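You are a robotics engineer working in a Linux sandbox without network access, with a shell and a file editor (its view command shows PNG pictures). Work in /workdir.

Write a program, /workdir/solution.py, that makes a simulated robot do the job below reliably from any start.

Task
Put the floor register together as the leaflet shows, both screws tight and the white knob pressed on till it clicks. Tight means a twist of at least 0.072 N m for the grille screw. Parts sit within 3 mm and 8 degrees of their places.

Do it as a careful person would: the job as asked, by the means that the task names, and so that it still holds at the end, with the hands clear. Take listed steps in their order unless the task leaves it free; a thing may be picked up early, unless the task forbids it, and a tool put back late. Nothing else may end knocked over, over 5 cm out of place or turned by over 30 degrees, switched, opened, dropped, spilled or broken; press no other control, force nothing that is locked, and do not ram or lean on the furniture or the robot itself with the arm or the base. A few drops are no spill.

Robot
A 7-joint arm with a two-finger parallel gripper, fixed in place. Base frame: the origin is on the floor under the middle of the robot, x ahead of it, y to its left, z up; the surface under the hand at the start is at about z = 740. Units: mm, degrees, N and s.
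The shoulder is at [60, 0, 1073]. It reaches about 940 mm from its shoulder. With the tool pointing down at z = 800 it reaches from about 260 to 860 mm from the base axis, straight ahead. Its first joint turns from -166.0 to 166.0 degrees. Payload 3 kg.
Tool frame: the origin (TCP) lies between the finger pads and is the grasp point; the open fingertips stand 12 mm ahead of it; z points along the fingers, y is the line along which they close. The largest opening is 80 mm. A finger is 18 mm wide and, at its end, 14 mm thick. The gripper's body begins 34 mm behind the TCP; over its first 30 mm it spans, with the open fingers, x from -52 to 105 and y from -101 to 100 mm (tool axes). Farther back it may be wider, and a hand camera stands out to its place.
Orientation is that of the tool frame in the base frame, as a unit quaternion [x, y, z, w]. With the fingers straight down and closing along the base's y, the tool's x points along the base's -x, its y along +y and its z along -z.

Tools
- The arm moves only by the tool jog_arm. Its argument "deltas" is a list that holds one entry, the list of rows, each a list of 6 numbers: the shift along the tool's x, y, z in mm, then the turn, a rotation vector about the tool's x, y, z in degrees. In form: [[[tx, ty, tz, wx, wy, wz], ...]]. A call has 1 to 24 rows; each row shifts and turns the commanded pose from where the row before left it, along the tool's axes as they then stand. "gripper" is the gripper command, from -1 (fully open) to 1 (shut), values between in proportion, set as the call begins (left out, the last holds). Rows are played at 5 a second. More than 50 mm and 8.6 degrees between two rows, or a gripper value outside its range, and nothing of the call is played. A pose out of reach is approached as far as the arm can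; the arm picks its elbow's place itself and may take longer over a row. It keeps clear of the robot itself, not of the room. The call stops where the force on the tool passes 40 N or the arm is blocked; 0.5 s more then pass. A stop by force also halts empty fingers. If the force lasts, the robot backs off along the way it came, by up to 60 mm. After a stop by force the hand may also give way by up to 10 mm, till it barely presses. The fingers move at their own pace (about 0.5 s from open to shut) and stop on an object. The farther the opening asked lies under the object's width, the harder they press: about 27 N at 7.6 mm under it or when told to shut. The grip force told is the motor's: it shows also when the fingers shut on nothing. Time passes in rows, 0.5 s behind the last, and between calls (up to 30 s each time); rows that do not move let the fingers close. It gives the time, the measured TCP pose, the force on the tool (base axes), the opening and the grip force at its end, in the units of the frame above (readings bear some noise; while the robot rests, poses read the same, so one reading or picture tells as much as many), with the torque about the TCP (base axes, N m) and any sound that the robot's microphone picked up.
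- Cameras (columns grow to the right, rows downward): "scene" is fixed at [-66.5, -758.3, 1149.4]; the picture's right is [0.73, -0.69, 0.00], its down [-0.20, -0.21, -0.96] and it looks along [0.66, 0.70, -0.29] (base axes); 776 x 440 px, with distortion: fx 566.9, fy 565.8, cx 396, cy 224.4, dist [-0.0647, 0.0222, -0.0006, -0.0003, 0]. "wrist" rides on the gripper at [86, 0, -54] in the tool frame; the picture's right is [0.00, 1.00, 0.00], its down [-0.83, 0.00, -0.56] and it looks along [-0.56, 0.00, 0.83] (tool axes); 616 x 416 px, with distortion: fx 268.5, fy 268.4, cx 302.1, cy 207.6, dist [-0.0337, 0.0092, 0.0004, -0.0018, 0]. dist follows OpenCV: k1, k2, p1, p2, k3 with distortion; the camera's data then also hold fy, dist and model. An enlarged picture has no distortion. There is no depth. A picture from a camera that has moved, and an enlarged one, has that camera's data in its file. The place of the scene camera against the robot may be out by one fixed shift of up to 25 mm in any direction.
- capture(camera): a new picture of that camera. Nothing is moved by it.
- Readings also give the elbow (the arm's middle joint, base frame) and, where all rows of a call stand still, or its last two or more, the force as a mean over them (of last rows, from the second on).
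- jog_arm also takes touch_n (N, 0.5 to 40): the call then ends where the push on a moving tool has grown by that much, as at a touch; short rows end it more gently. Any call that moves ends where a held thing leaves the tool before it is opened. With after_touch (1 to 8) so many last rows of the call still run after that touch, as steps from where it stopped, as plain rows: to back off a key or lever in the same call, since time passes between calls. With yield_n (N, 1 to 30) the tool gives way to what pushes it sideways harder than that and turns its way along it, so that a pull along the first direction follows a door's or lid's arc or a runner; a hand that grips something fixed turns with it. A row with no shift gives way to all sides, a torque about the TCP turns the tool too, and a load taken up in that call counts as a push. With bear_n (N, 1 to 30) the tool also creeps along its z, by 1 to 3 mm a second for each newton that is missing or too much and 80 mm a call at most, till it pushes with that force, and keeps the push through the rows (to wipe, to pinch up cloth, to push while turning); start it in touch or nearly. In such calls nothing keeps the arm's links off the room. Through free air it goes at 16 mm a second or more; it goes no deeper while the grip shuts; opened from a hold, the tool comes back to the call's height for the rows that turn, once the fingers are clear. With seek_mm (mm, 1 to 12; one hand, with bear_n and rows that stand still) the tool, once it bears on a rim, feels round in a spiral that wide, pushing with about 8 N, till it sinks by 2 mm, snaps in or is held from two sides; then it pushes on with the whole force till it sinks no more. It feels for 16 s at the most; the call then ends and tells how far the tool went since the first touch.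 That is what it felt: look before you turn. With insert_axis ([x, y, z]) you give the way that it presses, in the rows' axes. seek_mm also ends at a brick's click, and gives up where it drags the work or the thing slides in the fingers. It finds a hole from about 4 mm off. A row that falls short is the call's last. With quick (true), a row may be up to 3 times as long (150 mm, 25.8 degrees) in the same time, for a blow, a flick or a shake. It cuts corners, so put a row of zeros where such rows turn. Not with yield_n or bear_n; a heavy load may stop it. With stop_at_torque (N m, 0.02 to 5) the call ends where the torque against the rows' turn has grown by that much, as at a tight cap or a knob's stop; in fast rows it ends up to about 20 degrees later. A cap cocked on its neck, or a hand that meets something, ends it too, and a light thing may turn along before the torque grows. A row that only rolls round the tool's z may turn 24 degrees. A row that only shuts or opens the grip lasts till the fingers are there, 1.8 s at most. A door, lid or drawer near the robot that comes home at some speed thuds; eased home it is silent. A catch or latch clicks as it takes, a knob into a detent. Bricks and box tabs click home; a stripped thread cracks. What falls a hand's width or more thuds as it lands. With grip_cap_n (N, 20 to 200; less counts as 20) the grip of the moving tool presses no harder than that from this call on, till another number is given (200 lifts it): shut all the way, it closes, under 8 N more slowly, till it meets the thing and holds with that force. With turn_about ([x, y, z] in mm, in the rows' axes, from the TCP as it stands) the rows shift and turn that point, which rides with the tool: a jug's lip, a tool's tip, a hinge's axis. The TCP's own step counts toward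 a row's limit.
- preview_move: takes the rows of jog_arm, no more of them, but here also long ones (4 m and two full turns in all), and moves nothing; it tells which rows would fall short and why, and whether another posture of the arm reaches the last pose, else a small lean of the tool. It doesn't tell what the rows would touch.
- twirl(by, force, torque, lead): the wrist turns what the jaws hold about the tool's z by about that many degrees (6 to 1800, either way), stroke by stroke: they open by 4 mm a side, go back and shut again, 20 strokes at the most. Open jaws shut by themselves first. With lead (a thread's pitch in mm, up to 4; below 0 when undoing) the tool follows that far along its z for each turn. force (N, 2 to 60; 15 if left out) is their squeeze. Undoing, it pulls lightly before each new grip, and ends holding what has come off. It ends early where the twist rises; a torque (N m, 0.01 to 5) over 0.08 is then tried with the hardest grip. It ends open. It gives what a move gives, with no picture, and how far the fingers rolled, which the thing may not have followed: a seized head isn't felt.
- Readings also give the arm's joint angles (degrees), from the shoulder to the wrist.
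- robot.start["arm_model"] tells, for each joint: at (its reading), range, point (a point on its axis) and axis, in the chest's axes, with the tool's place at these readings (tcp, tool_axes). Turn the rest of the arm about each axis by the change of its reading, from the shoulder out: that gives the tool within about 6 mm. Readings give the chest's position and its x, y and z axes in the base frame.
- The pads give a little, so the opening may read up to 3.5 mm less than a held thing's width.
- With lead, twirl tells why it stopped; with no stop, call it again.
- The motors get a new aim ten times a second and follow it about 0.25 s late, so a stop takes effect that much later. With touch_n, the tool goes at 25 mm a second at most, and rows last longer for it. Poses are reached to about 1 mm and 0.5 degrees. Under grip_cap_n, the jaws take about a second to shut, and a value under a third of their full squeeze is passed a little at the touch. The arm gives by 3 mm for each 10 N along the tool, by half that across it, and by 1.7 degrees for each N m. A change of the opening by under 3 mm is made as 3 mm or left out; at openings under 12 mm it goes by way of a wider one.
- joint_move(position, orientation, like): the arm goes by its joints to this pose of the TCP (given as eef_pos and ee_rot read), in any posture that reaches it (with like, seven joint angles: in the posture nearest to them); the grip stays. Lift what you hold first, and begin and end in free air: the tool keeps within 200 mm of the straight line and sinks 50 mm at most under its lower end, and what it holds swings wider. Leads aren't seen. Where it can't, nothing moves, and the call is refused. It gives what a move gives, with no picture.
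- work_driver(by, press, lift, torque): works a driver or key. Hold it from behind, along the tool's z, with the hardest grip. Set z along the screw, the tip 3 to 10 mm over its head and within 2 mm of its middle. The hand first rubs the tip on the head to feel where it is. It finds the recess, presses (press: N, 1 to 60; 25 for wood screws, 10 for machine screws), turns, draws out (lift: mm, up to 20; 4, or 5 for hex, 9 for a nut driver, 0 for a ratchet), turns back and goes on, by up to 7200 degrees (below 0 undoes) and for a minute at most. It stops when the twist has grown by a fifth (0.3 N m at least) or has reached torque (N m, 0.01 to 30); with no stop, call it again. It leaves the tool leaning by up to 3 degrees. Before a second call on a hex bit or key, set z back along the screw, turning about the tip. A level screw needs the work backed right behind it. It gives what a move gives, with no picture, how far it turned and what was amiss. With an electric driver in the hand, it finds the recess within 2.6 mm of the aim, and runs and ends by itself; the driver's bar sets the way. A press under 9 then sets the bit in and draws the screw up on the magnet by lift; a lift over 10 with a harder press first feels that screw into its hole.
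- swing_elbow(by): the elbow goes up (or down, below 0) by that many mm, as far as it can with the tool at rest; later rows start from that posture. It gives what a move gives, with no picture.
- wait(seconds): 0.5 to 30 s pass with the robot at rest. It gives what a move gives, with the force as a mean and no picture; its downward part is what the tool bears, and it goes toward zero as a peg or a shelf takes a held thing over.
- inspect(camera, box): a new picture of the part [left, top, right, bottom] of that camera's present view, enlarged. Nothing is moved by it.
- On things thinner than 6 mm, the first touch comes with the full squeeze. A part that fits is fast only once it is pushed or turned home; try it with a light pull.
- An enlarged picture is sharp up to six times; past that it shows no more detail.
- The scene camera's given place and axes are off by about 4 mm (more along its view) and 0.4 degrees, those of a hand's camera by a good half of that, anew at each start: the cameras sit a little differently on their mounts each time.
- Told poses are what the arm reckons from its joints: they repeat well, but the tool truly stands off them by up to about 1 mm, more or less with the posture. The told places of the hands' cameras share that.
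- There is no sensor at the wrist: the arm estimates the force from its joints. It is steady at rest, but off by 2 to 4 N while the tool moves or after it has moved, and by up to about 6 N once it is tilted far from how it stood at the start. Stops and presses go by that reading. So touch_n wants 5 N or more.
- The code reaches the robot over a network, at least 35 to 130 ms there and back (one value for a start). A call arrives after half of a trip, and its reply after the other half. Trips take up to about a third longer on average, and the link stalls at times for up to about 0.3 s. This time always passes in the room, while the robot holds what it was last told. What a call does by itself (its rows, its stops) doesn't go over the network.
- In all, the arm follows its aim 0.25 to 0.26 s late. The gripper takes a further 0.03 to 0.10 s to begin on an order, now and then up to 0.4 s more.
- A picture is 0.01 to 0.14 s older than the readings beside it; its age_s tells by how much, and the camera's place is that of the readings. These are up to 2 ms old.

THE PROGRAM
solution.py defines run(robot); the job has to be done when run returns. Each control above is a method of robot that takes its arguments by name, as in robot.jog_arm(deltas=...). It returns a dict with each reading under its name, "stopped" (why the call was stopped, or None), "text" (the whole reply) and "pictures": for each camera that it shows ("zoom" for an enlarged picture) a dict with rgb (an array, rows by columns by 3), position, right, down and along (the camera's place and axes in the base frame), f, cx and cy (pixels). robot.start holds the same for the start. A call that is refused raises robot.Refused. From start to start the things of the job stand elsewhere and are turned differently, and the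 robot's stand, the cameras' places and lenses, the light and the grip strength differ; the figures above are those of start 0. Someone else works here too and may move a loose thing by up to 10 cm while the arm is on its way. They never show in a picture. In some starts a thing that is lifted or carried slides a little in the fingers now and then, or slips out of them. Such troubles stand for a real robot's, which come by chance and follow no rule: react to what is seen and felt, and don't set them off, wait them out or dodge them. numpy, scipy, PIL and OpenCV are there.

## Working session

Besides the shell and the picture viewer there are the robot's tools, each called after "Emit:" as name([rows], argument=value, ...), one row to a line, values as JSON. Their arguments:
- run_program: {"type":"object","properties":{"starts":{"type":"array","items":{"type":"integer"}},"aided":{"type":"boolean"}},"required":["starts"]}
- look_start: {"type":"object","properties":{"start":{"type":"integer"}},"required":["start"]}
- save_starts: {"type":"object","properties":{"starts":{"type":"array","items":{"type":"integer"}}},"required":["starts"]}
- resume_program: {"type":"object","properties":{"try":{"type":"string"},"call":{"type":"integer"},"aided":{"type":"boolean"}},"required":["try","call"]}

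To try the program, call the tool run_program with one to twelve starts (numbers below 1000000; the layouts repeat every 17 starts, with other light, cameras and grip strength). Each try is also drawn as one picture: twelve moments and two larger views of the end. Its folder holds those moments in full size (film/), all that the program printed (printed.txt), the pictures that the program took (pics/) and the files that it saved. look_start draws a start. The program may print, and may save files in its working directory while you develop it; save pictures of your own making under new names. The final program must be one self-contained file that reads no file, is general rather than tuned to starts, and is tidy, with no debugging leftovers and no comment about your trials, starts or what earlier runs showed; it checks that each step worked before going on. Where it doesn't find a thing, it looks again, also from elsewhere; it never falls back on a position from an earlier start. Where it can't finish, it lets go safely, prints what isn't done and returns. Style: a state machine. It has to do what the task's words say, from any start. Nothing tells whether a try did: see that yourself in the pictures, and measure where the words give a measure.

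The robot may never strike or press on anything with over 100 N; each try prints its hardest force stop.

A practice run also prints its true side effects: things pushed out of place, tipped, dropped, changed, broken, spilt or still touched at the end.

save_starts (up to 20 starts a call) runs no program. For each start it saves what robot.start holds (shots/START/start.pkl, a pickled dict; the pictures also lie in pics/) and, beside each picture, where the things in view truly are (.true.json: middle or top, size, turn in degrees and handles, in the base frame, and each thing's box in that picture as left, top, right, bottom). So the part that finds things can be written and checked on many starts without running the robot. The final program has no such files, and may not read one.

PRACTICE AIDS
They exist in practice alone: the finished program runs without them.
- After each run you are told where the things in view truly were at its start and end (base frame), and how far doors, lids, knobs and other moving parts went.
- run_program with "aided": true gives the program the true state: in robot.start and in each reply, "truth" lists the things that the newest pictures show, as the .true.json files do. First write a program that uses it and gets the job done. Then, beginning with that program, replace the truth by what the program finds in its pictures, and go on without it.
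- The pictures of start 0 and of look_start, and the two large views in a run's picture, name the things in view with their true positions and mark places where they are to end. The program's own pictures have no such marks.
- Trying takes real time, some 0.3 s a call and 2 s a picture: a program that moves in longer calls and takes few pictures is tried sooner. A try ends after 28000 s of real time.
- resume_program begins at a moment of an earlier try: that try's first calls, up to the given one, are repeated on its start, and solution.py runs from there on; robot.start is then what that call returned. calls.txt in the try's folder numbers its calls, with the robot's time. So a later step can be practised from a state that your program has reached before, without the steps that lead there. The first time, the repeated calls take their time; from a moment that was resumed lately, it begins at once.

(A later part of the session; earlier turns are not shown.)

```bash
cd /workdir && wc -l dev/p*.py && cat dev/p0_base.py && cat dev/build.py
```

```text
   133 dev/p0_base.py
   379 dev/p1_vision.py
   119 dev/p2_parts.py
   294 dev/p3_arm.py
   704 dev/p4_job.py
   296 dev/p5_steps.py
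   294 dev/p6_screws.py
   216 dev/p7_driver.py
   229 dev/p9_run.py
  2664 total
"""Assembles a floor register: louvers, tie bar, grille, two screws and the slide knob.

All lengths are mm and all angles degrees. Poses are 4x4 matrices; a part's pose has its origin
under the part's middle and x along the register's length.
"""
import collections
import contextlib
import functools
import itertools
import math
from typing import NamedTuple

import cv2
import numpy as np
from scipy.spatial.transform import Rotation

TABLE = 740.0
UP = np.array([0.0, 0.0, 1.0])


class Trouble(Exception):
    """A step went wrong in a way that a fresh look may mend."""


class OutOfReach(Trouble):
    """The arm fell short of a pose."""


# ---------------------------------------------------------------- geometry

def unit(v):
    v = np.asarray(v, float)
    return v / np.maximum(np.linalg.norm(v, axis=-1, keepdims=True), 1e-9)


def wrap(angle, period=360.0):
    return (angle + period / 2) % period - period / 2


def turn(vector):
    """Rotation matrix of a rotation vector."""
    return cv2.Rodrigues(np.radians(np.asarray(vector, float)))[0]


def turn_vector(rot):
    return Rotation.from_matrix(rot).as_rotvec(degrees=True)


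def turn_z(angle):
    return turn([0, 0, angle])


def turn_onto(a, b):
    """The shortest rotation that takes direction a to direction b."""
    a, b = unit(a), unit(b)
    axis = np.cross(a, b)
    if np.linalg.norm(axis) < 1e-8:
        axis = np.cross(a, [0.6, 0.8, 0.0])
    return turn(unit(axis) * angle_between(a, b))


def angle_between(a, b):
    return math.degrees(math.acos(np.clip(unit(a) @ unit(b), -1, 1)))


def heading(v):
    return math.degrees(math.atan2(v[1], v[0]))


def make_pose(position, rot=None):
    pose = np.eye(4)
    pose[:3, 3] = position
    if rot is not None:
        pose[:3, :3] = rot
    return pose


def flat_pose(x, y, yaw, z=TABLE):
    return make_pose([x, y, z], turn_z(yaw))


def inverse(pose):
    return make_pose(-pose[:3, :3].T @ pose[:3, 3], pose[:3, :3].T)


def apply(pose, points):
    return np.asarray(points, float) @ pose[:3, :3].T + pose[:3, 3]


def shifted(pose, shift):
    return make_pose(pose[:3, 3] + shift, pose[:3, :3])


def raised(pose, height):
    return shifted(pose, height * UP)


def nudged(pose, step):
    """The pose after a shift and a turn, both in its own axes."""
    return pose @ make_pose(step[:3], turn(step[3:6]))


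def offset(pose, other):
    """The step that nudges pose to other."""
    relative = inverse(pose) @ other
    return np.r_[relative[:3, 3], turn_vector(relative[:3, :3])]


def yaw_of(pose):
    return heading(pose[:3, 0])


def meeting(rays, near):
    """The point nearest to all (origin, direction) rays; near settles what they leave open."""
    across = [np.eye(3) - np.outer(ray, ray) for _, ray in rays]
    return np.linalg.solve(sum(across) + 1e-3 * np.eye(3),
                           sum(a @ eye for a, (eye, _) in zip(across, rays)) + 1e-3 * near)


def hand_down(yaw, tilt=0.0, roll=0.0):
    """Fingers down, the camera looking toward yaw; tilt lifts the fingers that way."""
    return turn_z(yaw) @ turn([0, -tilt, 0]) @ turn([roll, 0, 0]) @ np.diag([-1.0, 1.0, -1.0])


def slant_of(direction):
    """By how much a direction in the tool's axes points off the fingers' line, toward the camera."""
    return math.degrees(math.atan2(direction[0], direction[2]))


def hand_yaw(pose):
    """The hand's yaw, unwrapped as the last joint reaches it."""
    middle = heading(pose[:3, 3]) + 45
    return middle + wrap(heading(pose[:3, 1]) - 90 - middle)
"""build.py final | dev [statefile [experiment.py]]"""
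import glob,sys,base64
src=''.join(open(f).read() for f in sorted(glob.glob('/workdir/dev/p[0-9]_*.py')))
if sys.argv[1]=='dev':
    res=base64.b64encode(open(sys.argv[2],'rb').read()).decode() if len(sys.argv)>2 and sys.argv[2]!='-' else ''
    src+='\nSTEP_NAMES="find_frame look_round take_louver seat_louver check_louvers take_bar seat_bar check_bar clear_screws take_grille seat_grille check_grille take_screw insert_screw run_in_screw take_driver align_driver tighten_screw return_driver take_knob set_knob_on press_knob finish find_stray take_stray push_stray lay_stray clear_slot".split()\nRESUME=%r\nFRESH=dict(driver_home=None,loose_heads={},suspect=None,mishaps=[])\n'%res+open('/workdir/dev/debug.py').read()
    if len(sys.argv)>3: src+='\n'+open(sys.argv[3]).read()
open('/workdir/solution.py','w').write(src); compile(src,'s','exec'); print(len(src.split('\n')),'lines')
```

```bash
cd /workdir && cat dev/p3_arm.py
```

```text
# ---------------------------------------------------------------- arm and camera

def way(start, goal, step, turn_step=8.0, fewest=0.5):
    """Poses from start to goal; the hand turns the way that its last joint allows."""
    swing = hand_yaw(goal) - hand_yaw(start)
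    if np.linalg.norm(offset(start, goal)[3:]) < 30:
        swing = wrap(swing)
    lean = turn_vector(start[:3, :3].T @ turn_z(-swing) @ goal[:3, :3])
    shift = goal[:3, 3] - start[:3, 3]
    count = math.ceil(max(np.linalg.norm(shift) / step, math.hypot(swing, np.linalg.norm(lean))
                          * (1.4 if abs(swing) > 5 < np.linalg.norm(lean) else 1) / turn_step, fewest))
    return [make_pose(start[:3, 3] + shift * share,
                      turn_z(swing * share) @ start[:3, :3] @ turn(lean * share))
            for share in np.arange(1, count + 1) / count]


class Arm:
    """Moves the tool. pose is where it stands, aim where it was last sent."""

    def __init__(self, robot):
        self.robot = robot
        self.sounds = []
        self.caution = 1.0
        self.take(robot.start)
        self.aim = self.pose
        self.wrist_range = robot.start["arm_model"]["range"][6]
        chest = np.array(robot.start["chest position"], float)
        self.shoulder = chest + robot.start["arm_model"]["point"][1] @ np.array(
            robot.start["chest axes"], float)

    def take(self, reply):
        self.reply = reply
        self.pose = make_pose(reply["eef_pos"], Rotation.from_quat(reply["ee_rot"]).as_matrix())
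        self.width = float(reply["grip_width"])
        if reply.get("heard"):
            self.sounds.append(str(reply["heard"]))

    @property
    def height(self):
        return self.pose[2, 3] - TABLE

    def strain(self, pose):
        """0 for a pose that is easy to reach; above 1 for one that is likely out of reach."""
        fingers = pose[:3, 2]
        back = self.shoulder - (pose[:3, 3] - 207 * fingers)
        back -= 88 * unit(back - (back @ fingers) * fingers)
        stretch = np.linalg.norm(back)
        twist = abs(hand_yaw(pose) - heading(pose[:3, 3]) - 45)
        slope = math.acos(min(1, (stretch ** 2 + 48200) / (786 * stretch))) + math.asin(back[2] / stretch)
        bend = math.degrees(slope + math.atan2(-fingers[:2] @ unit(back[:2]), -fingers[2]))
        return self.caution * max(0, (stretch - 670) / 44, (300 - stretch) / 80, (twist - 125) / 31,
                                  (bend - 98) / 27)

    def play(self, poses, **options):
        """Runs through the poses and tells why it stopped early, or None."""
        for first in range(0, len(poses), 24):
            chunk = [self.aim] + poses[first:first + 24]
            rows = [offset(a, b).tolist() for a, b in zip(chunk, chunk[1:])]
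            self.take(self.robot.jog_arm(deltas=[rows], **options))
            self.aim = chunk[-1]
            if self.reply["stopped"]:
                self.aim = self.pose
                return self.reply["stopped"]
        return None

    def rest(self, seconds=0.5):
        self.take(self.robot.wait(seconds=seconds))

    def go(self, *goals, step=40.0, turn_step=8.0, **options):
        """Through free air to the goals, one after the other."""
        poses = [self.aim]
        for goal in goals:
            poses += way(poses[-1], goal, step, turn_step)
        stopped = self.play(poses[1:] + poses[-1:] * 2, **options)
        if stopped:
            raise Trouble(f"the arm stopped: {stopped}")
        miss = offset(self.pose, self.aim)
        if np.linalg.norm(miss[:3]) > 5 or np.linalg.norm(miss[3:]) > 2.5:
            self.aim = self.pose
            if np.linalg.norm(miss[:3]) > 15 or np.linalg.norm(miss[3:]) > 5:
                raise OutOfReach("the arm did not reach its pose")

    def settle(self, goal, within=(0.7, 0.5, 0.8), tries=4, **options):
        """Goes to a near goal and corrects until the readings agree with it."""
        self.go(goal, step=10, **options)
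        for _ in range(tries):
            miss = offset(self.pose, goal)
            if np.all(np.abs(miss[:3]) < within) and np.linalg.norm(miss[3:]) < 0.4:
                break
            self.go(nudged(self.aim, miss), step=10, **options)

    def feel(self, shift, force=8.0, step=1.5):
        """Moves by shift unless the tool meets something; tells whether it did."""
        stopped = self.play(way(self.aim, shifted(self.aim, shift), step), touch_n=force)
        if stopped and self.slipped():
            raise Trouble(f"the arm stopped: {stopped}")
        return bool(stopped)

    def slipped(self):
        return "left the tool" in str(self.reply["stopped"])

    def do(self, control, **options):
        """Runs a control that moves the arm by itself, and gives what it told."""
        self.take(getattr(self.robot, control)(**options))
        self.aim = self.pose
        return self.reply["text"]

    def unwind(self):
        """Rolls the hand until its last joint is well clear of its stops."""
        excess = self.reply["joint angles"][6] - np.mean(self.wrist_range)
        roll = np.clip(excess, -100, 100) - excess
        self.play([nudged(self.aim, [0, 0, 0, 0, 0, roll * share])
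                   for share in (0.2, 0.4, 0.6, 0.8, 1, 1, 1)])

    def rise(self, height, step=12.0):
        self.go(raised(self.aim, height), step=step)

    def grip(self, width):
        self.play([self.aim] * 3, gripper=float(np.clip(1 - width / 40, -1, 1)))
        return self.width


class Camera:
    """The wrist camera. mount is its pose in the tool's axes."""

    def __init__(self, robot, arm):
        self.robot, self.arm = robot, arm
        self.shot = robot.start["pictures"]["wrist"]
        self.mount = inverse(arm.pose) @ self.told_pose(self.shot)
        self.roll = np.eye(3)
        self.tint = (0.0, 0.0)

    @staticmethod
    def told_pose(shot):
        axes = np.stack([shot["right"], shot["down"], shot["along"]], 1)
        return make_pose(shot["position"], Rotation.from_matrix(axes).as_matrix())

    def shoot(self, points):
        """The whole view, or an enlarged part of it that holds the points."""
        if points is not None:
            lens = Lens(self.shot, self.arm.pose @ self.mount)
            pixels = np.clip(lens.project(points), 0, lens.size)
            low, high = pixels.min(0), pixels.max(0)
            size = lens.size * max(1 / 6, np.max((high - low) / lens.size))
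            corner = np.clip((low + high - size) / 2, 0, lens.size - size)
            if size[0] < 0.9 * lens.size[0]:
                window = [int(v) for v in np.r_[corner, corner + size]]
                return self.robot.inspect(camera="wrist", box=window), "zoom"
        return self.robot.capture(camera="wrist"), "wrist"

    def take(self, points=None):
        self.arm.rest()
        reply, name = self.shoot(points)
        shot, hand = reply["pictures"][name], self.arm.pose
        pose = make_pose(apply(hand, self.mount[:3, 3]), self.told_pose(shot)[:3, :3] @ self.roll)
        return Picture(shot, pose, self.tint,
                       [apply(hand, solid) for solid in finger_solids(self.arm.width)])

    def calibrate(self, least):
        """Finds the camera's place on the hand from the open fingertips; tells whether it did."""
        width, mount = self.arm.width, self.mount
        picture = self.take(apply(self.arm.pose, box(14, width / 2 + 12, (-9, 17))))
        picture.pose, picture.hiders = np.eye(4), []

        def near_pads(points):
            points = apply(mount, points)
            return (np.abs(points[:, 1]) < width / 2 + 8) & (points[:, 2] > -6)

        tips = Shape(*[("dark", apply(inverse(mount), tip)) for tip in fingertips(width)],
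                     sharp=near_pads)
        fit = best_fit(fit_shape(tips, [picture], make_pose(guess), (3, 3, 4, 0, 0, 0.3), 4, slack=0.25)
                       for guess in itertools.product((0, 3.5, -3.5), (0, 3.5, -3.5), (0, 6, -6)))
        if fit.score > least:
            self.mount = mount @ inverse(fit.pose)
            self.roll = self.roll @ fit.pose[:3, :3].T
        return fit.score > least

    def vantage(self, target, distance, yaw, elevation):
        """The hand's pose from which the camera looks at the target."""
        ahead = angle_between(self.mount[:3, 2], UP)
        rot = hand_down(yaw, 90 - ahead - elevation)
        return make_pose(target - rot @ (self.mount[:3, 3] + distance * self.mount[:3, 2]), rot)


# ---------------------------------------------------------------- the bench

class Thing:
    def __init__(self, kind, pose):
        self.kind, self.pose = kind, pose
        self.setbacks = 0

    @property
    def place(self):
        return self.pose[:3, 3]

    def boxes(self):
        pose = self.pose @ LEAFLET_LEAN if self.kind == "leaflet" else self.pose
        return [(pose, corners) for corners in BULK[self.kind]]

    def solids(self, margin=0.0):
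        return [apply(pose, corners + margin * np.sign(corners - corners.mean(0)))
                for pose, corners in self.boxes()]

    def gaps(self, points):
        return np.min([box_gaps(corners, apply(inverse(pose), points))
                       for pose, corners in self.boxes()], 0)

    def distance(self, points, hollow=False):
        """The least distance of the points from this thing; below zero inside it."""
        gaps = self.gaps(points)
        if hollow and self.kind in HOLLOWS:
            gaps = np.maximum(gaps, -box_gaps(HOLLOWS[self.kind], apply(inverse(self.pose), points)))
        return float(gaps.min())


class Bench:
    """What is known to stand on the table. pose lies under the frame, y away from the robot."""

    def __init__(self, pose):
        self.pose = pose
        self.things = [Thing("wall", pose)]

    def at(self, x, y, z=0.0):
        return apply(self.pose, [x, y, z])

    def bears(self, points):
        """Which points lie over the table."""
        return box_gaps(TABLE_TOP, apply(inverse(self.pose), points)) < 0

    def all(self, kind):
        return [thing for thing in self.things if thing.kind == kind]

    def add(self, kind, pose):
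        self.things.append(Thing(kind, pose))
        return self.things[-1]

    def forget(self, *things):
        self.things = [thing for thing in self.things if thing not in things]

    def hiders(self, but=(), margin=0.0):
        return [solid for thing in self.things if thing not in but and thing.kind != "wall"
                for solid in thing.solids(margin)]

    def hides(self, point, eye):
        """Whether the register or the leaflet stands in the line of sight to a point outside it."""
        sights = [thing.gaps(np.linspace(point, eye, 60)) for thing in self.things
                  if thing.kind in ("frame", "grille", "leaflet")]
        return any(gaps[0] > 0 and gaps.min() < min(gaps[0] - 1, 6) for gaps in sights)

    def level_under(self, point):
        """The height of the surface that a small thing at this point rests on."""
        level = TABLE
        for solid in self.hiders(self.all("screw")):
            outline = cv2.convexHull(solid[:, :2].astype(np.float32))[:, 0]
            if solid[:, 2].max() < point[2] - 1 and depth_in(outline, point[None, :2])[0] > -3:
                level = max(level, solid[:, 2].max())
        return level

    def room(self, hand, width, but=(), load=(), spare=0.0):
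        """The free room round the hand and its load, 40 at most; spare lifts fingers and load."""
        local = hand_skin(2 * math.ceil(width / 2))
        points = apply(hand, local)
        fingers = local[:, 2] > -15
        points[fingers, 2] += spare
        room = min(40.0, points[~fingers, 2].min() - TABLE)
        if len(load):
            points = np.r_[points, apply(hand, load) + spare * UP]
            room = min(room, points[:, 2].min() - TABLE)
        for thing in self.things:
            if thing not in but:
                corners = np.concatenate(thing.solids())
                reach = max(room, 0)
                near = points[np.all((points > corners.min(0) - reach) & (points < corners.max(0) + reach), 1)]
                if len(near):
                    room = min(room, thing.distance(near, hollow=True))
        return room

    def way_round(self, start, goal, margin):
        """The corners of a short way that keeps from over the register as far as it can."""
        ends = apply(inverse(self.pose), [start, goal])[:, :2]
        half = np.array([175, 69]) + margin
        posts = [[x, -half[1]] for x in (-half[0], half[0], *ends[:, 0])] + [half, half * [-1, 1]]

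        def cost(corners):
            points = np.linspace(corners[:-1], corners[1:], 40)
            over = np.all(np.abs(points) < half - 1, -1).mean(0)
            return np.linalg.norm(np.diff(corners, axis=0), axis=1) @ (1 + 5 * over) + 20 * len(corners)

        corners = min((np.array([ends[0], *via, ends[1]]) for count in (0, 1, 2)
                       for via in itertools.permutations(posts, count)
                       if count < 2 or min(via[0][1], via[1][1]) < 0), key=cost)
        return np.array([self.at(x, y)[:2] for x, y in corners])
```

```bash
cd /workdir && sed -n 1,360p dev/p4_job.py
```

```text
# ---------------------------------------------------------------- finding and handling things

class Sought(NamedTuple):
    """How a kind of thing is sought: by which mark at which level, and how it lies from there."""
    shape: Shape
    mark: Shape
    level: float
    yaws: range
    apart: tuple
    least: float
    lies: tuple = ((0, 0, 0, 0, 0, 0),)


class Long(NamedTuple):
    """A long thing in any attitude shows its tone within radius of its spine's x axis."""
    shape: Shape
    tone: str
    spine: np.ndarray
    length: float
    radius: float
    spins: tuple


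class Grip(NamedTuple):
    """Where a thing can be pinched: the point, the line along which, and its width there."""
    point: tuple
    across: tuple
    width: float
    cost: float = 0.0


SOUGHT = {
    "grille": Sought(GRILLE, GRILLE, 11, range(0, 180, 2), (250, 100), 0.35),
    "tie bar": Sought(BAR, BAR, 22, range(0, 180, 2), (250, 30), 0.25, ((0, 0, 5, 0, 0, 0),)),
    "driver": Sought(DRIVER_CAPS, DRIVER, 16, range(0, 360, 3), (40, 40), 0.12, (DRIVER_LIE,)),
    "louver": Sought(LOUVER, BLADE, 1, range(0, 180, 4), (30, 80), 0.2,
                     ((-2.5, 0, 0, 0, 0, 0), (2.5, 0, 0, 0, 0, 180))),
    "knob": Sought(KNOB, KNOB, 17, range(1), (30, 30), 0.3),
    "screw": Sought(SCREW, SCREW, 6, range(0, 360, 30), (25, 25), 0.3),
    "block": Sought(BLOCK, BLOCK, 15, range(0, 180, 6), (70, 40), 0.23),
}
SPINS = tuple(range(0, 360, 30))
LONG = {
    "louver": [Long(LOUVER, "brass", make_pose([-17.1, 0, 2.5], turn_z(90)), 102, 7, SPINS),
               Long(LOUVER, "grey", make_pose([2.5, 0, 0.6], turn_z(90)), 88, 22, SPINS)],
    "tie bar": [Long(BAR_BACK, "red", make_pose([0, 0, 12]), 276, 16, SPINS)],
    "grille": [Long(GRILLE, "copper", make_pose([0, 0, 9]), 350, 80, (0, 10, -10, 20, -20, 32, -32))],
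    "driver": [Long(DRIVER_CAPS, "brass", make_pose([25.5, 0, 0]), 101, 22, (0,))],
}
TAB_EDGES = Grip((0, 0, 37.5), (1, 0, 0), 15)
GRIPS = {
    "louver": [Grip((0, 0, 14), (0, 1, 0), 12), Grip((0, 0, 14), (1, 0, 0), 16, 1)]
    + [Grip((0, y, 1.5), (1, 0, 0), 39.5, 3) for y in (-26, 26)]
    + [Grip((x, y, 1), (0, 0, 1), 3, 3) for x in (-14, 14) for y in (-26, 26)],
    "tie bar": [Grip((0, 0, 36), (0, 1, 0), 4), TAB_EDGES],
    "grille": [Grip((0, 0, 8), (0, 1, 0), 22)],
    "driver": [Grip((x, 0, 0), (0, 1, 0), 32, abs(x - 22) / 8) for x in (4, 22)],
    "knob": [Grip((0, 0, 8), (0, 1, 0), 19.5), Grip((0, 0, 9), (0, 0, 1), 18, 2)],
}
LAYING_TURNS = np.array([hand_down(0, tilt, roll) for tilt in range(-46, 43, 2) for roll in range(-14, 15, 2)])
ROUND_ABOUT = {"driver": (1, 0, 0), "knob": (0, 0, 1)}
# How far a load keeps from the open register until it has to go over it.
BERTH = {"louver": 78, "screw": 30, "knob": 30}
FLAT = (8, 8, 0, 0, 0, 8)
TIP_REACH = 12.5
CLEARANCE = 22.0
EASY_REACH = 800.0
MISHAP_REACH = (40, 40, 40, 22, 22, 35)


class Hands:
    """Looking, moving, picking up and putting down; the job's steps build on these.

    held is the thing in the fingers, with its pose in the tool's axes. stray is a thing that was
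    let go or lost and has not been seen since, with the pose that it is thought to have. mishaps
    are the poses at which the empty hand lately failed; plans keep away from them.
    """

    def __init__(self, robot):
        self.robot = robot
        self.arm = Arm(robot)
        self.camera = Camera(robot, self.arm)
        self.bench = None
        self.calibrated = False
        self.surveys = itertools.count()
        self.chance = np.random.default_rng(0)
        self.held, self.stray = None, None
        self.home, self.widths = None, None
        self.mishaps = []

    # -- moving

    def load(self):
        """Points over the held thing, in the tool's axes."""
        if self.held is None:
            return ()
        return apply(self.held.pose, np.concatenate([skin(b, 10) for b in BULK[self.held.kind]]))

    def clear_level(self, pose, opening, load):
        """(level, room): the lowest level, from this pose up, with room to spare, or with most."""
        rooms = {}
        for lift in (0, 8, 16, 28, 40, 55, 70, 90, 115, 150, 200, 270, 350):
            rooms[lift] = self.bench.room(raised(pose, lift), opening, load=load)
            if rooms[lift] >= CLEARANCE:
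                break
        lift = max(rooms, key=lambda lift: rooms[lift] - lift / 100)
        return pose[2, 3] + lift, rooms[lift]

    def route(self, stops, opening, step):
        """(poses, least room) over whatever stands between the stops; a load goes no higher than need be."""
        poses, load = [stops[0].copy()], self.load()
        for start, goal in zip(stops, stops[1:]):
            corners = np.array([start[:2, 3], goal[:2, 3]])
            if self.held and self.held.kind in BERTH:
                corners = self.bench.way_round(start[:3, 3], goal[:3, 3], BERTH[self.held.kind])
            run = np.r_[0, np.cumsum(np.linalg.norm(np.diff(corners, axis=0), axis=1) + 0.1)]
            leg = way(start, goal, math.inf, 7.5, fewest=run[-1] / (step - 2))
            for pose, at in zip(leg, np.linspace(0, run[-1], len(leg) + 1)[1:]):
                pose[:2, 3] = [np.interp(at, run, corners[:, axis]) for axis in (0, 1)]
            poses += leg
        if self.held:
            for pose in poses:
                pose[2, 3] = min(stops[0][2, 3], stops[-1][2, 3])
        levels, rooms = zip(*[self.clear_level(pose, opening, load) for pose in poses])
        for index, pose in enumerate(poses):
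            pose[2, 3] = max(levels[max(0, index - 1):index + 2])
        return poses, min(rooms[1:])

    def open_air(self, pose):
        """This pose, moved to where nothing tall stands near."""
        x, _, z = apply(inverse(self.bench.pose), pose[:3, 3])
        return make_pose(self.bench.at(np.clip(x, -280, 280), -110, z), pose[:3, :3])

    def travel(self, goal, width=None):
        """To the goal; where something tall is in the way, the hand turns in the open."""
        arm = self.arm
        opening, step = max(arm.width, width or 0), 28 if self.held else 40
        if self.bench.room(goal, opening, load=self.load()) < -1:
            raise Trouble("no room for the hand")
        poses, room = self.route([arm.aim, goal], opening, step)
        if room < 10:
            detour = self.route([arm.aim, self.open_air(arm.aim), self.open_air(goal), goal], opening, step)
            poses, room = detour if detour[1] > room + 2 else (poses, room)
        if room < 2:
            raise Trouble("no free way for the hand")
        options = {} if width is None else {"gripper": 1 - width / 40}
        arm.go(*poses, goal, step=step, **options)

    def untangle(self):
        """After falling short of a pose: back to an easy posture, and plan with more care."""
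        arm = self.arm
        arm.caution = min(1.2 * arm.caution, 1.8)
        if self.bench and not self.held:
            place = self.open_air(raised(arm.aim, 220 - arm.height))[:3, 3]
            with contextlib.suppress(OutOfReach):
                self.travel(make_pose(place, hand_down(heading(place) + 45)))
        arm.do("swing_elbow", by=400)

    def cheapest(self, offers, but=(), least_room=1.5, spare=0.0, load=()):
        """Of (cost, pose, opening, ...) offers, the best for cost, free room and easy reach."""
        best, least = None, np.inf
        for offer in sorted(offers, key=lambda offer: offer[0]):
            strain = self.arm.strain(offer[1])
            cost = offer[0] + 6 * strain ** 2
            if strain < 1 and cost < least:
                cost += sum(6 * math.exp(-np.sum((offset(mishap, offer[1]) / MISHAP_REACH) ** 2))
                            for mishap in self.mishaps)
                room = self.bench.room(offer[1], offer[2], but, load, spare)
                cost += 0.06 * max(0, 12 - room) ** 2
                if room >= least_room and cost < least:
                    best, least = (cost,) + offer[1:], cost
        return best

    def free_spots(self):
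        spots = [self.bench.at(x, y) for x in range(-440, 441, 55) for y in range(-170, 101, 45)]
        return [spot for spot in spots
                if min(thing.distance(spot[None]) for thing in self.bench.things) > 50]

    # -- looking

    def face(self, target, distance, yaw=None, elevation=80, width=None):
        """Takes the camera to look at the target from about that side."""
        yaw = heading(target) if yaw is None else yaw
        offers = []
        for aside, lower, farther in itertools.product(
                (0, 20, -20, 45, -45, 90, -90, 135, -135, 180), (0, 10, 20, 32, -12), (1, 1.3, 1.7)):
            hand = self.camera.vantage(target, distance * farther, yaw + aside, elevation - lower)
            if self.arm.strain(hand) < 0.7:
                hidden = self.bench.hides(target, apply(hand, self.camera.mount[:3, 3]))
                offers.append((abs(aside) / 20 + abs(lower) / 8 + (farther - 1) * 8 + 9 * hidden,
                               hand, max(self.arm.width, width or 0)))
        best = self.cheapest(offers, least_room=20)
        if best is None:
            raise OutOfReach("no place to look from")
        with contextlib.suppress(OutOfReach):
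            self.travel(best[1], width)

    def snap(self, target, span):
        """An enlarged picture that reaches span to either side of the target."""
        lens = self.arm.pose @ self.camera.mount
        return self.camera.take(target + box(span, 0.6 * span, 0) @ lens[:3, :3].T)

    def view(self, target, distance, yaw=None, elevation=80, span=None, width=None):
        self.face(target, distance, yaw, elevation, width)
        return self.camera.take() if span is None else self.snap(target, span)

    def close_up(self, shape, pose, margin):
        """A picture of a shape from where the hand stands."""
        around = box(*[(low - margin, high + margin) for low, high
                       in zip(shape.corners.min(0), shape.corners.max(0))])
        return self.camera.take(apply(pose, around))

    def lookouts(self, again):
        """Takes the camera over each part of the table in turn, the nearest first."""
        spots = [(-300, -120), (-420, 120), (0, 0), (400, 120), (300, -120)] if again else [
            (-370, -30), (0, 20), (370, -30)]
        while spots:
            spot = min(spots, key=lambda s: np.linalg.norm(self.bench.at(*s) - self.arm.pose[:3, 3]))
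            spots.remove(spot)
            try:
                self.face(self.bench.at(*spot), 400 if again else 440,
                          yaw_of(self.bench.pose) + (110 if again else 90), 85, 4 if again else 80)
            except OutOfReach:
                continue
            yield spot

    def survey(self):
        """Pictures of the whole table, and in them the loose things that are not known yet."""
        bench = self.bench
        pictures = [self.camera.take() for _ in self.lookouts(again=next(self.surveys) % 2)]
        self.find_leaflet(pictures)
        for kind, count in self.wanted().items():
            if len(bench.all(kind)) < count:
                self.find(kind, count, pictures)

    def wanted(self):
        raise NotImplementedError

    def find_leaflet(self, pictures):
        bench = self.bench
        known = bench.all("leaflet")
        spots = apply(bench.pose, list(itertools.product(range(-320, 321, 8), range(70, 300, 8), [0])))
        guesses = []
        for yaw in yaw_of(bench.pose) + np.arange(-30, 31, 3):
            contrast = outline_contrast(LEAFLET, pictures, spots, turn_z(yaw))
            guesses.append((contrast.max(), make_pose(spots[contrast.argmax()], turn_z(yaw))))
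        guesses.sort(key=lambda guess: -guess[0])
        best = best_fit(fit_shape(LEAFLET, pictures, pose, FLAT, 8, slack=1.5) for _, pose in guesses[:3])
        if best.score > 0.35:
            bench.forget(*known)
            bench.add("leaflet", best.pose)
        elif not known:
            raise Trouble("the leaflet is not in sight")

    def find(self, kind, count, pictures):
        sought, bench = SOUGHT[kind], self.bench
        hiders = bench.hiders([t for t in bench.things if t.kind in ("stand", "screw")], 1)
        plan = Plan(pictures, nudged(bench.pose, [-10, 10, sought.level, 0, 0, 0]), (565, 285), 2,
                    hiders)
        matches = plan.search(sought.mark, sought.yaws, 7, sought.apart, count + 3, sought.least)
        fits = [(fit_shape(sought.shape, pictures, nudged(pose, lie), FLAT, 8, hiders, 1.2), match)
                for pose, match in matches for lie in sought.lies]
        for fit, _ in sorted(fits, key=lambda pair: -pair[0].score * pair[1]):
            body = apply(fit.pose, sought.shape.middle + box(4, 4, 0) - sought.shape.middle[2] * UP)
            fresh = all(thing.distance(body) > 8 for thing in bench.all(kind))
            if fresh and fit.score > 0.42 and len(bench.all(kind)) < count:
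                bench.add(kind, fit.pose)

    def need(self, kind):
        """The known things of a kind; looks for them, twice if need be, where there is none."""
        for _ in range(2):
            if not self.bench.all(kind):
                self.survey()
        if not self.bench.all(kind):
            self.stray = Thing(kind, self.bench.pose)
            raise Trouble(f"no {kind} in sight")
        return self.bench.all(kind)

    def make_stray(self, thing):
        self.bench.forget(thing)
        self.stray = thing

    def lose(self, thing, why):
        """The trouble that a known thing has to be sought anew."""
        self.make_stray(thing)
        thing.setbacks += 1
        return Trouble(why)

    def refit(self, thing, shape, pictures, spread=FLAT, reach=8, least=0.55):
        """Corrects a thing's pose from nearer pictures."""
        hiders = self.bench.hiders([thing] + self.bench.all("stand") + self.bench.all("louver"))
        fit = fit_shape(shape, pictures, thing.pose, spread, reach, hiders)
        if fit.score < least:
            raise self.lose(thing, f"the {thing.kind} is not where it was")
        thing.pose = fit.pose

    def check_hold(self, shape, picture, spread, reach=6, least=0.5, about=0.0):
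        """Measures how the held thing sits in the fingers; spread holds at x = about."""
        hand, pivot = self.arm.pose, make_pose([about, 0, 0])
        shape = Shape(*[(tone, corners - [about, 0, 0]) for tone, corners in shape.solids],
                      sharp=shape.sharp)
        guess = hand @ self.held.pose @ pivot
        fit = best_fit(fit_shape(shape, [picture], raised(guess, -sag), spread, near)
                       for sag, near in ((0, 1.5), (2.5, 1.5), (5, 1.5), (0, reach)))
        if fit.score < least:
            raise Trouble(f"the {self.held.kind} does not sit in the fingers as it should")
        self.held.pose = inverse(hand) @ fit.pose @ inverse(pivot)

    # -- finding a thing in any attitude

    def lookalikes(self, margin):
        """The parts of known things whose colour could be taken for another thing's."""
        return [(pose, corners + margin * np.sign(corners - corners.mean(0)))
                for thing in self.bench.things if thing.kind not in ("frame", "grille", "wall")
                for pose, corners in thing.boxes()[:1]]

    def search(self, kind, place):
        """The pose of a thing that was last known near the place, or None."""
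        spots = [self.bench.at(x, y) for x in (-420, -210, 0, 210, 420) for y in (-150, 50)]
        spots += [apply(grille.pose, [0, 0, 11]) for grille in self.bench.all("grille") if kind not in LONG]
        spots.sort(key=lambda spot: np.linalg.norm(spot - place))
        for spot in [np.r_[place[:2], TABLE]] + spots:
            with contextlib.suppress(OutOfReach):
                pose = self.search_long(kind, spot) if kind in LONG else self.search_small(kind, spot)
                if pose is not None:
                    return pose
        return None

    def search_small(self, kind, spot):
        sought, bench = SOUGHT[kind], self.bench
        picture = self.view(spot, 300, None, 86, 170, 80)
        on_grille = spot[2] > TABLE + 5
        if kind == "screw":
            hiders = [apply(*part) for part in self.lookalikes(1)]
        else:
            hiders = [grille.solids(2)[0] for grille in bench.all("grille") if not on_grille]
        plan = Plan([picture], make_pose(spot + sought.level * UP), (200, 200), 1, hiders)
        for pose, _ in plan.search(sought.mark, sought.yaws, 5, sought.apart, 6 if on_grille else 3,
                                   0.8 * sought.least):
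            pixel = picture.project(apply(pose, sought.mark.middle * [1, 1, 0]))
            level = bench.level_under(picture.on_level(pixel, TABLE + 70))
            place = picture.on_level(pixel, level + sought.level)
            if bench.bears(place):
                pose = self.locate_screw(place) if kind == "screw" else self.locate_knob(place - 7.5 * UP)
                if pose is not None:
                    return pose
        return None

    def locate_screw(self, place):
        """The pose of the brass speck at this place, if it is a screw; a side view may be blocked."""
        fits = []
        for side in (45, -85, 140):
            with contextlib.suppress(OutOfReach):
                fits.append(self.fit_screw(place, side))
                if not 0.45 < fits[-1].score < 0.72:
                    break
        best = best_fit(fits)
        # Inside the register the end of a louver's rod looks much like a screw.
```

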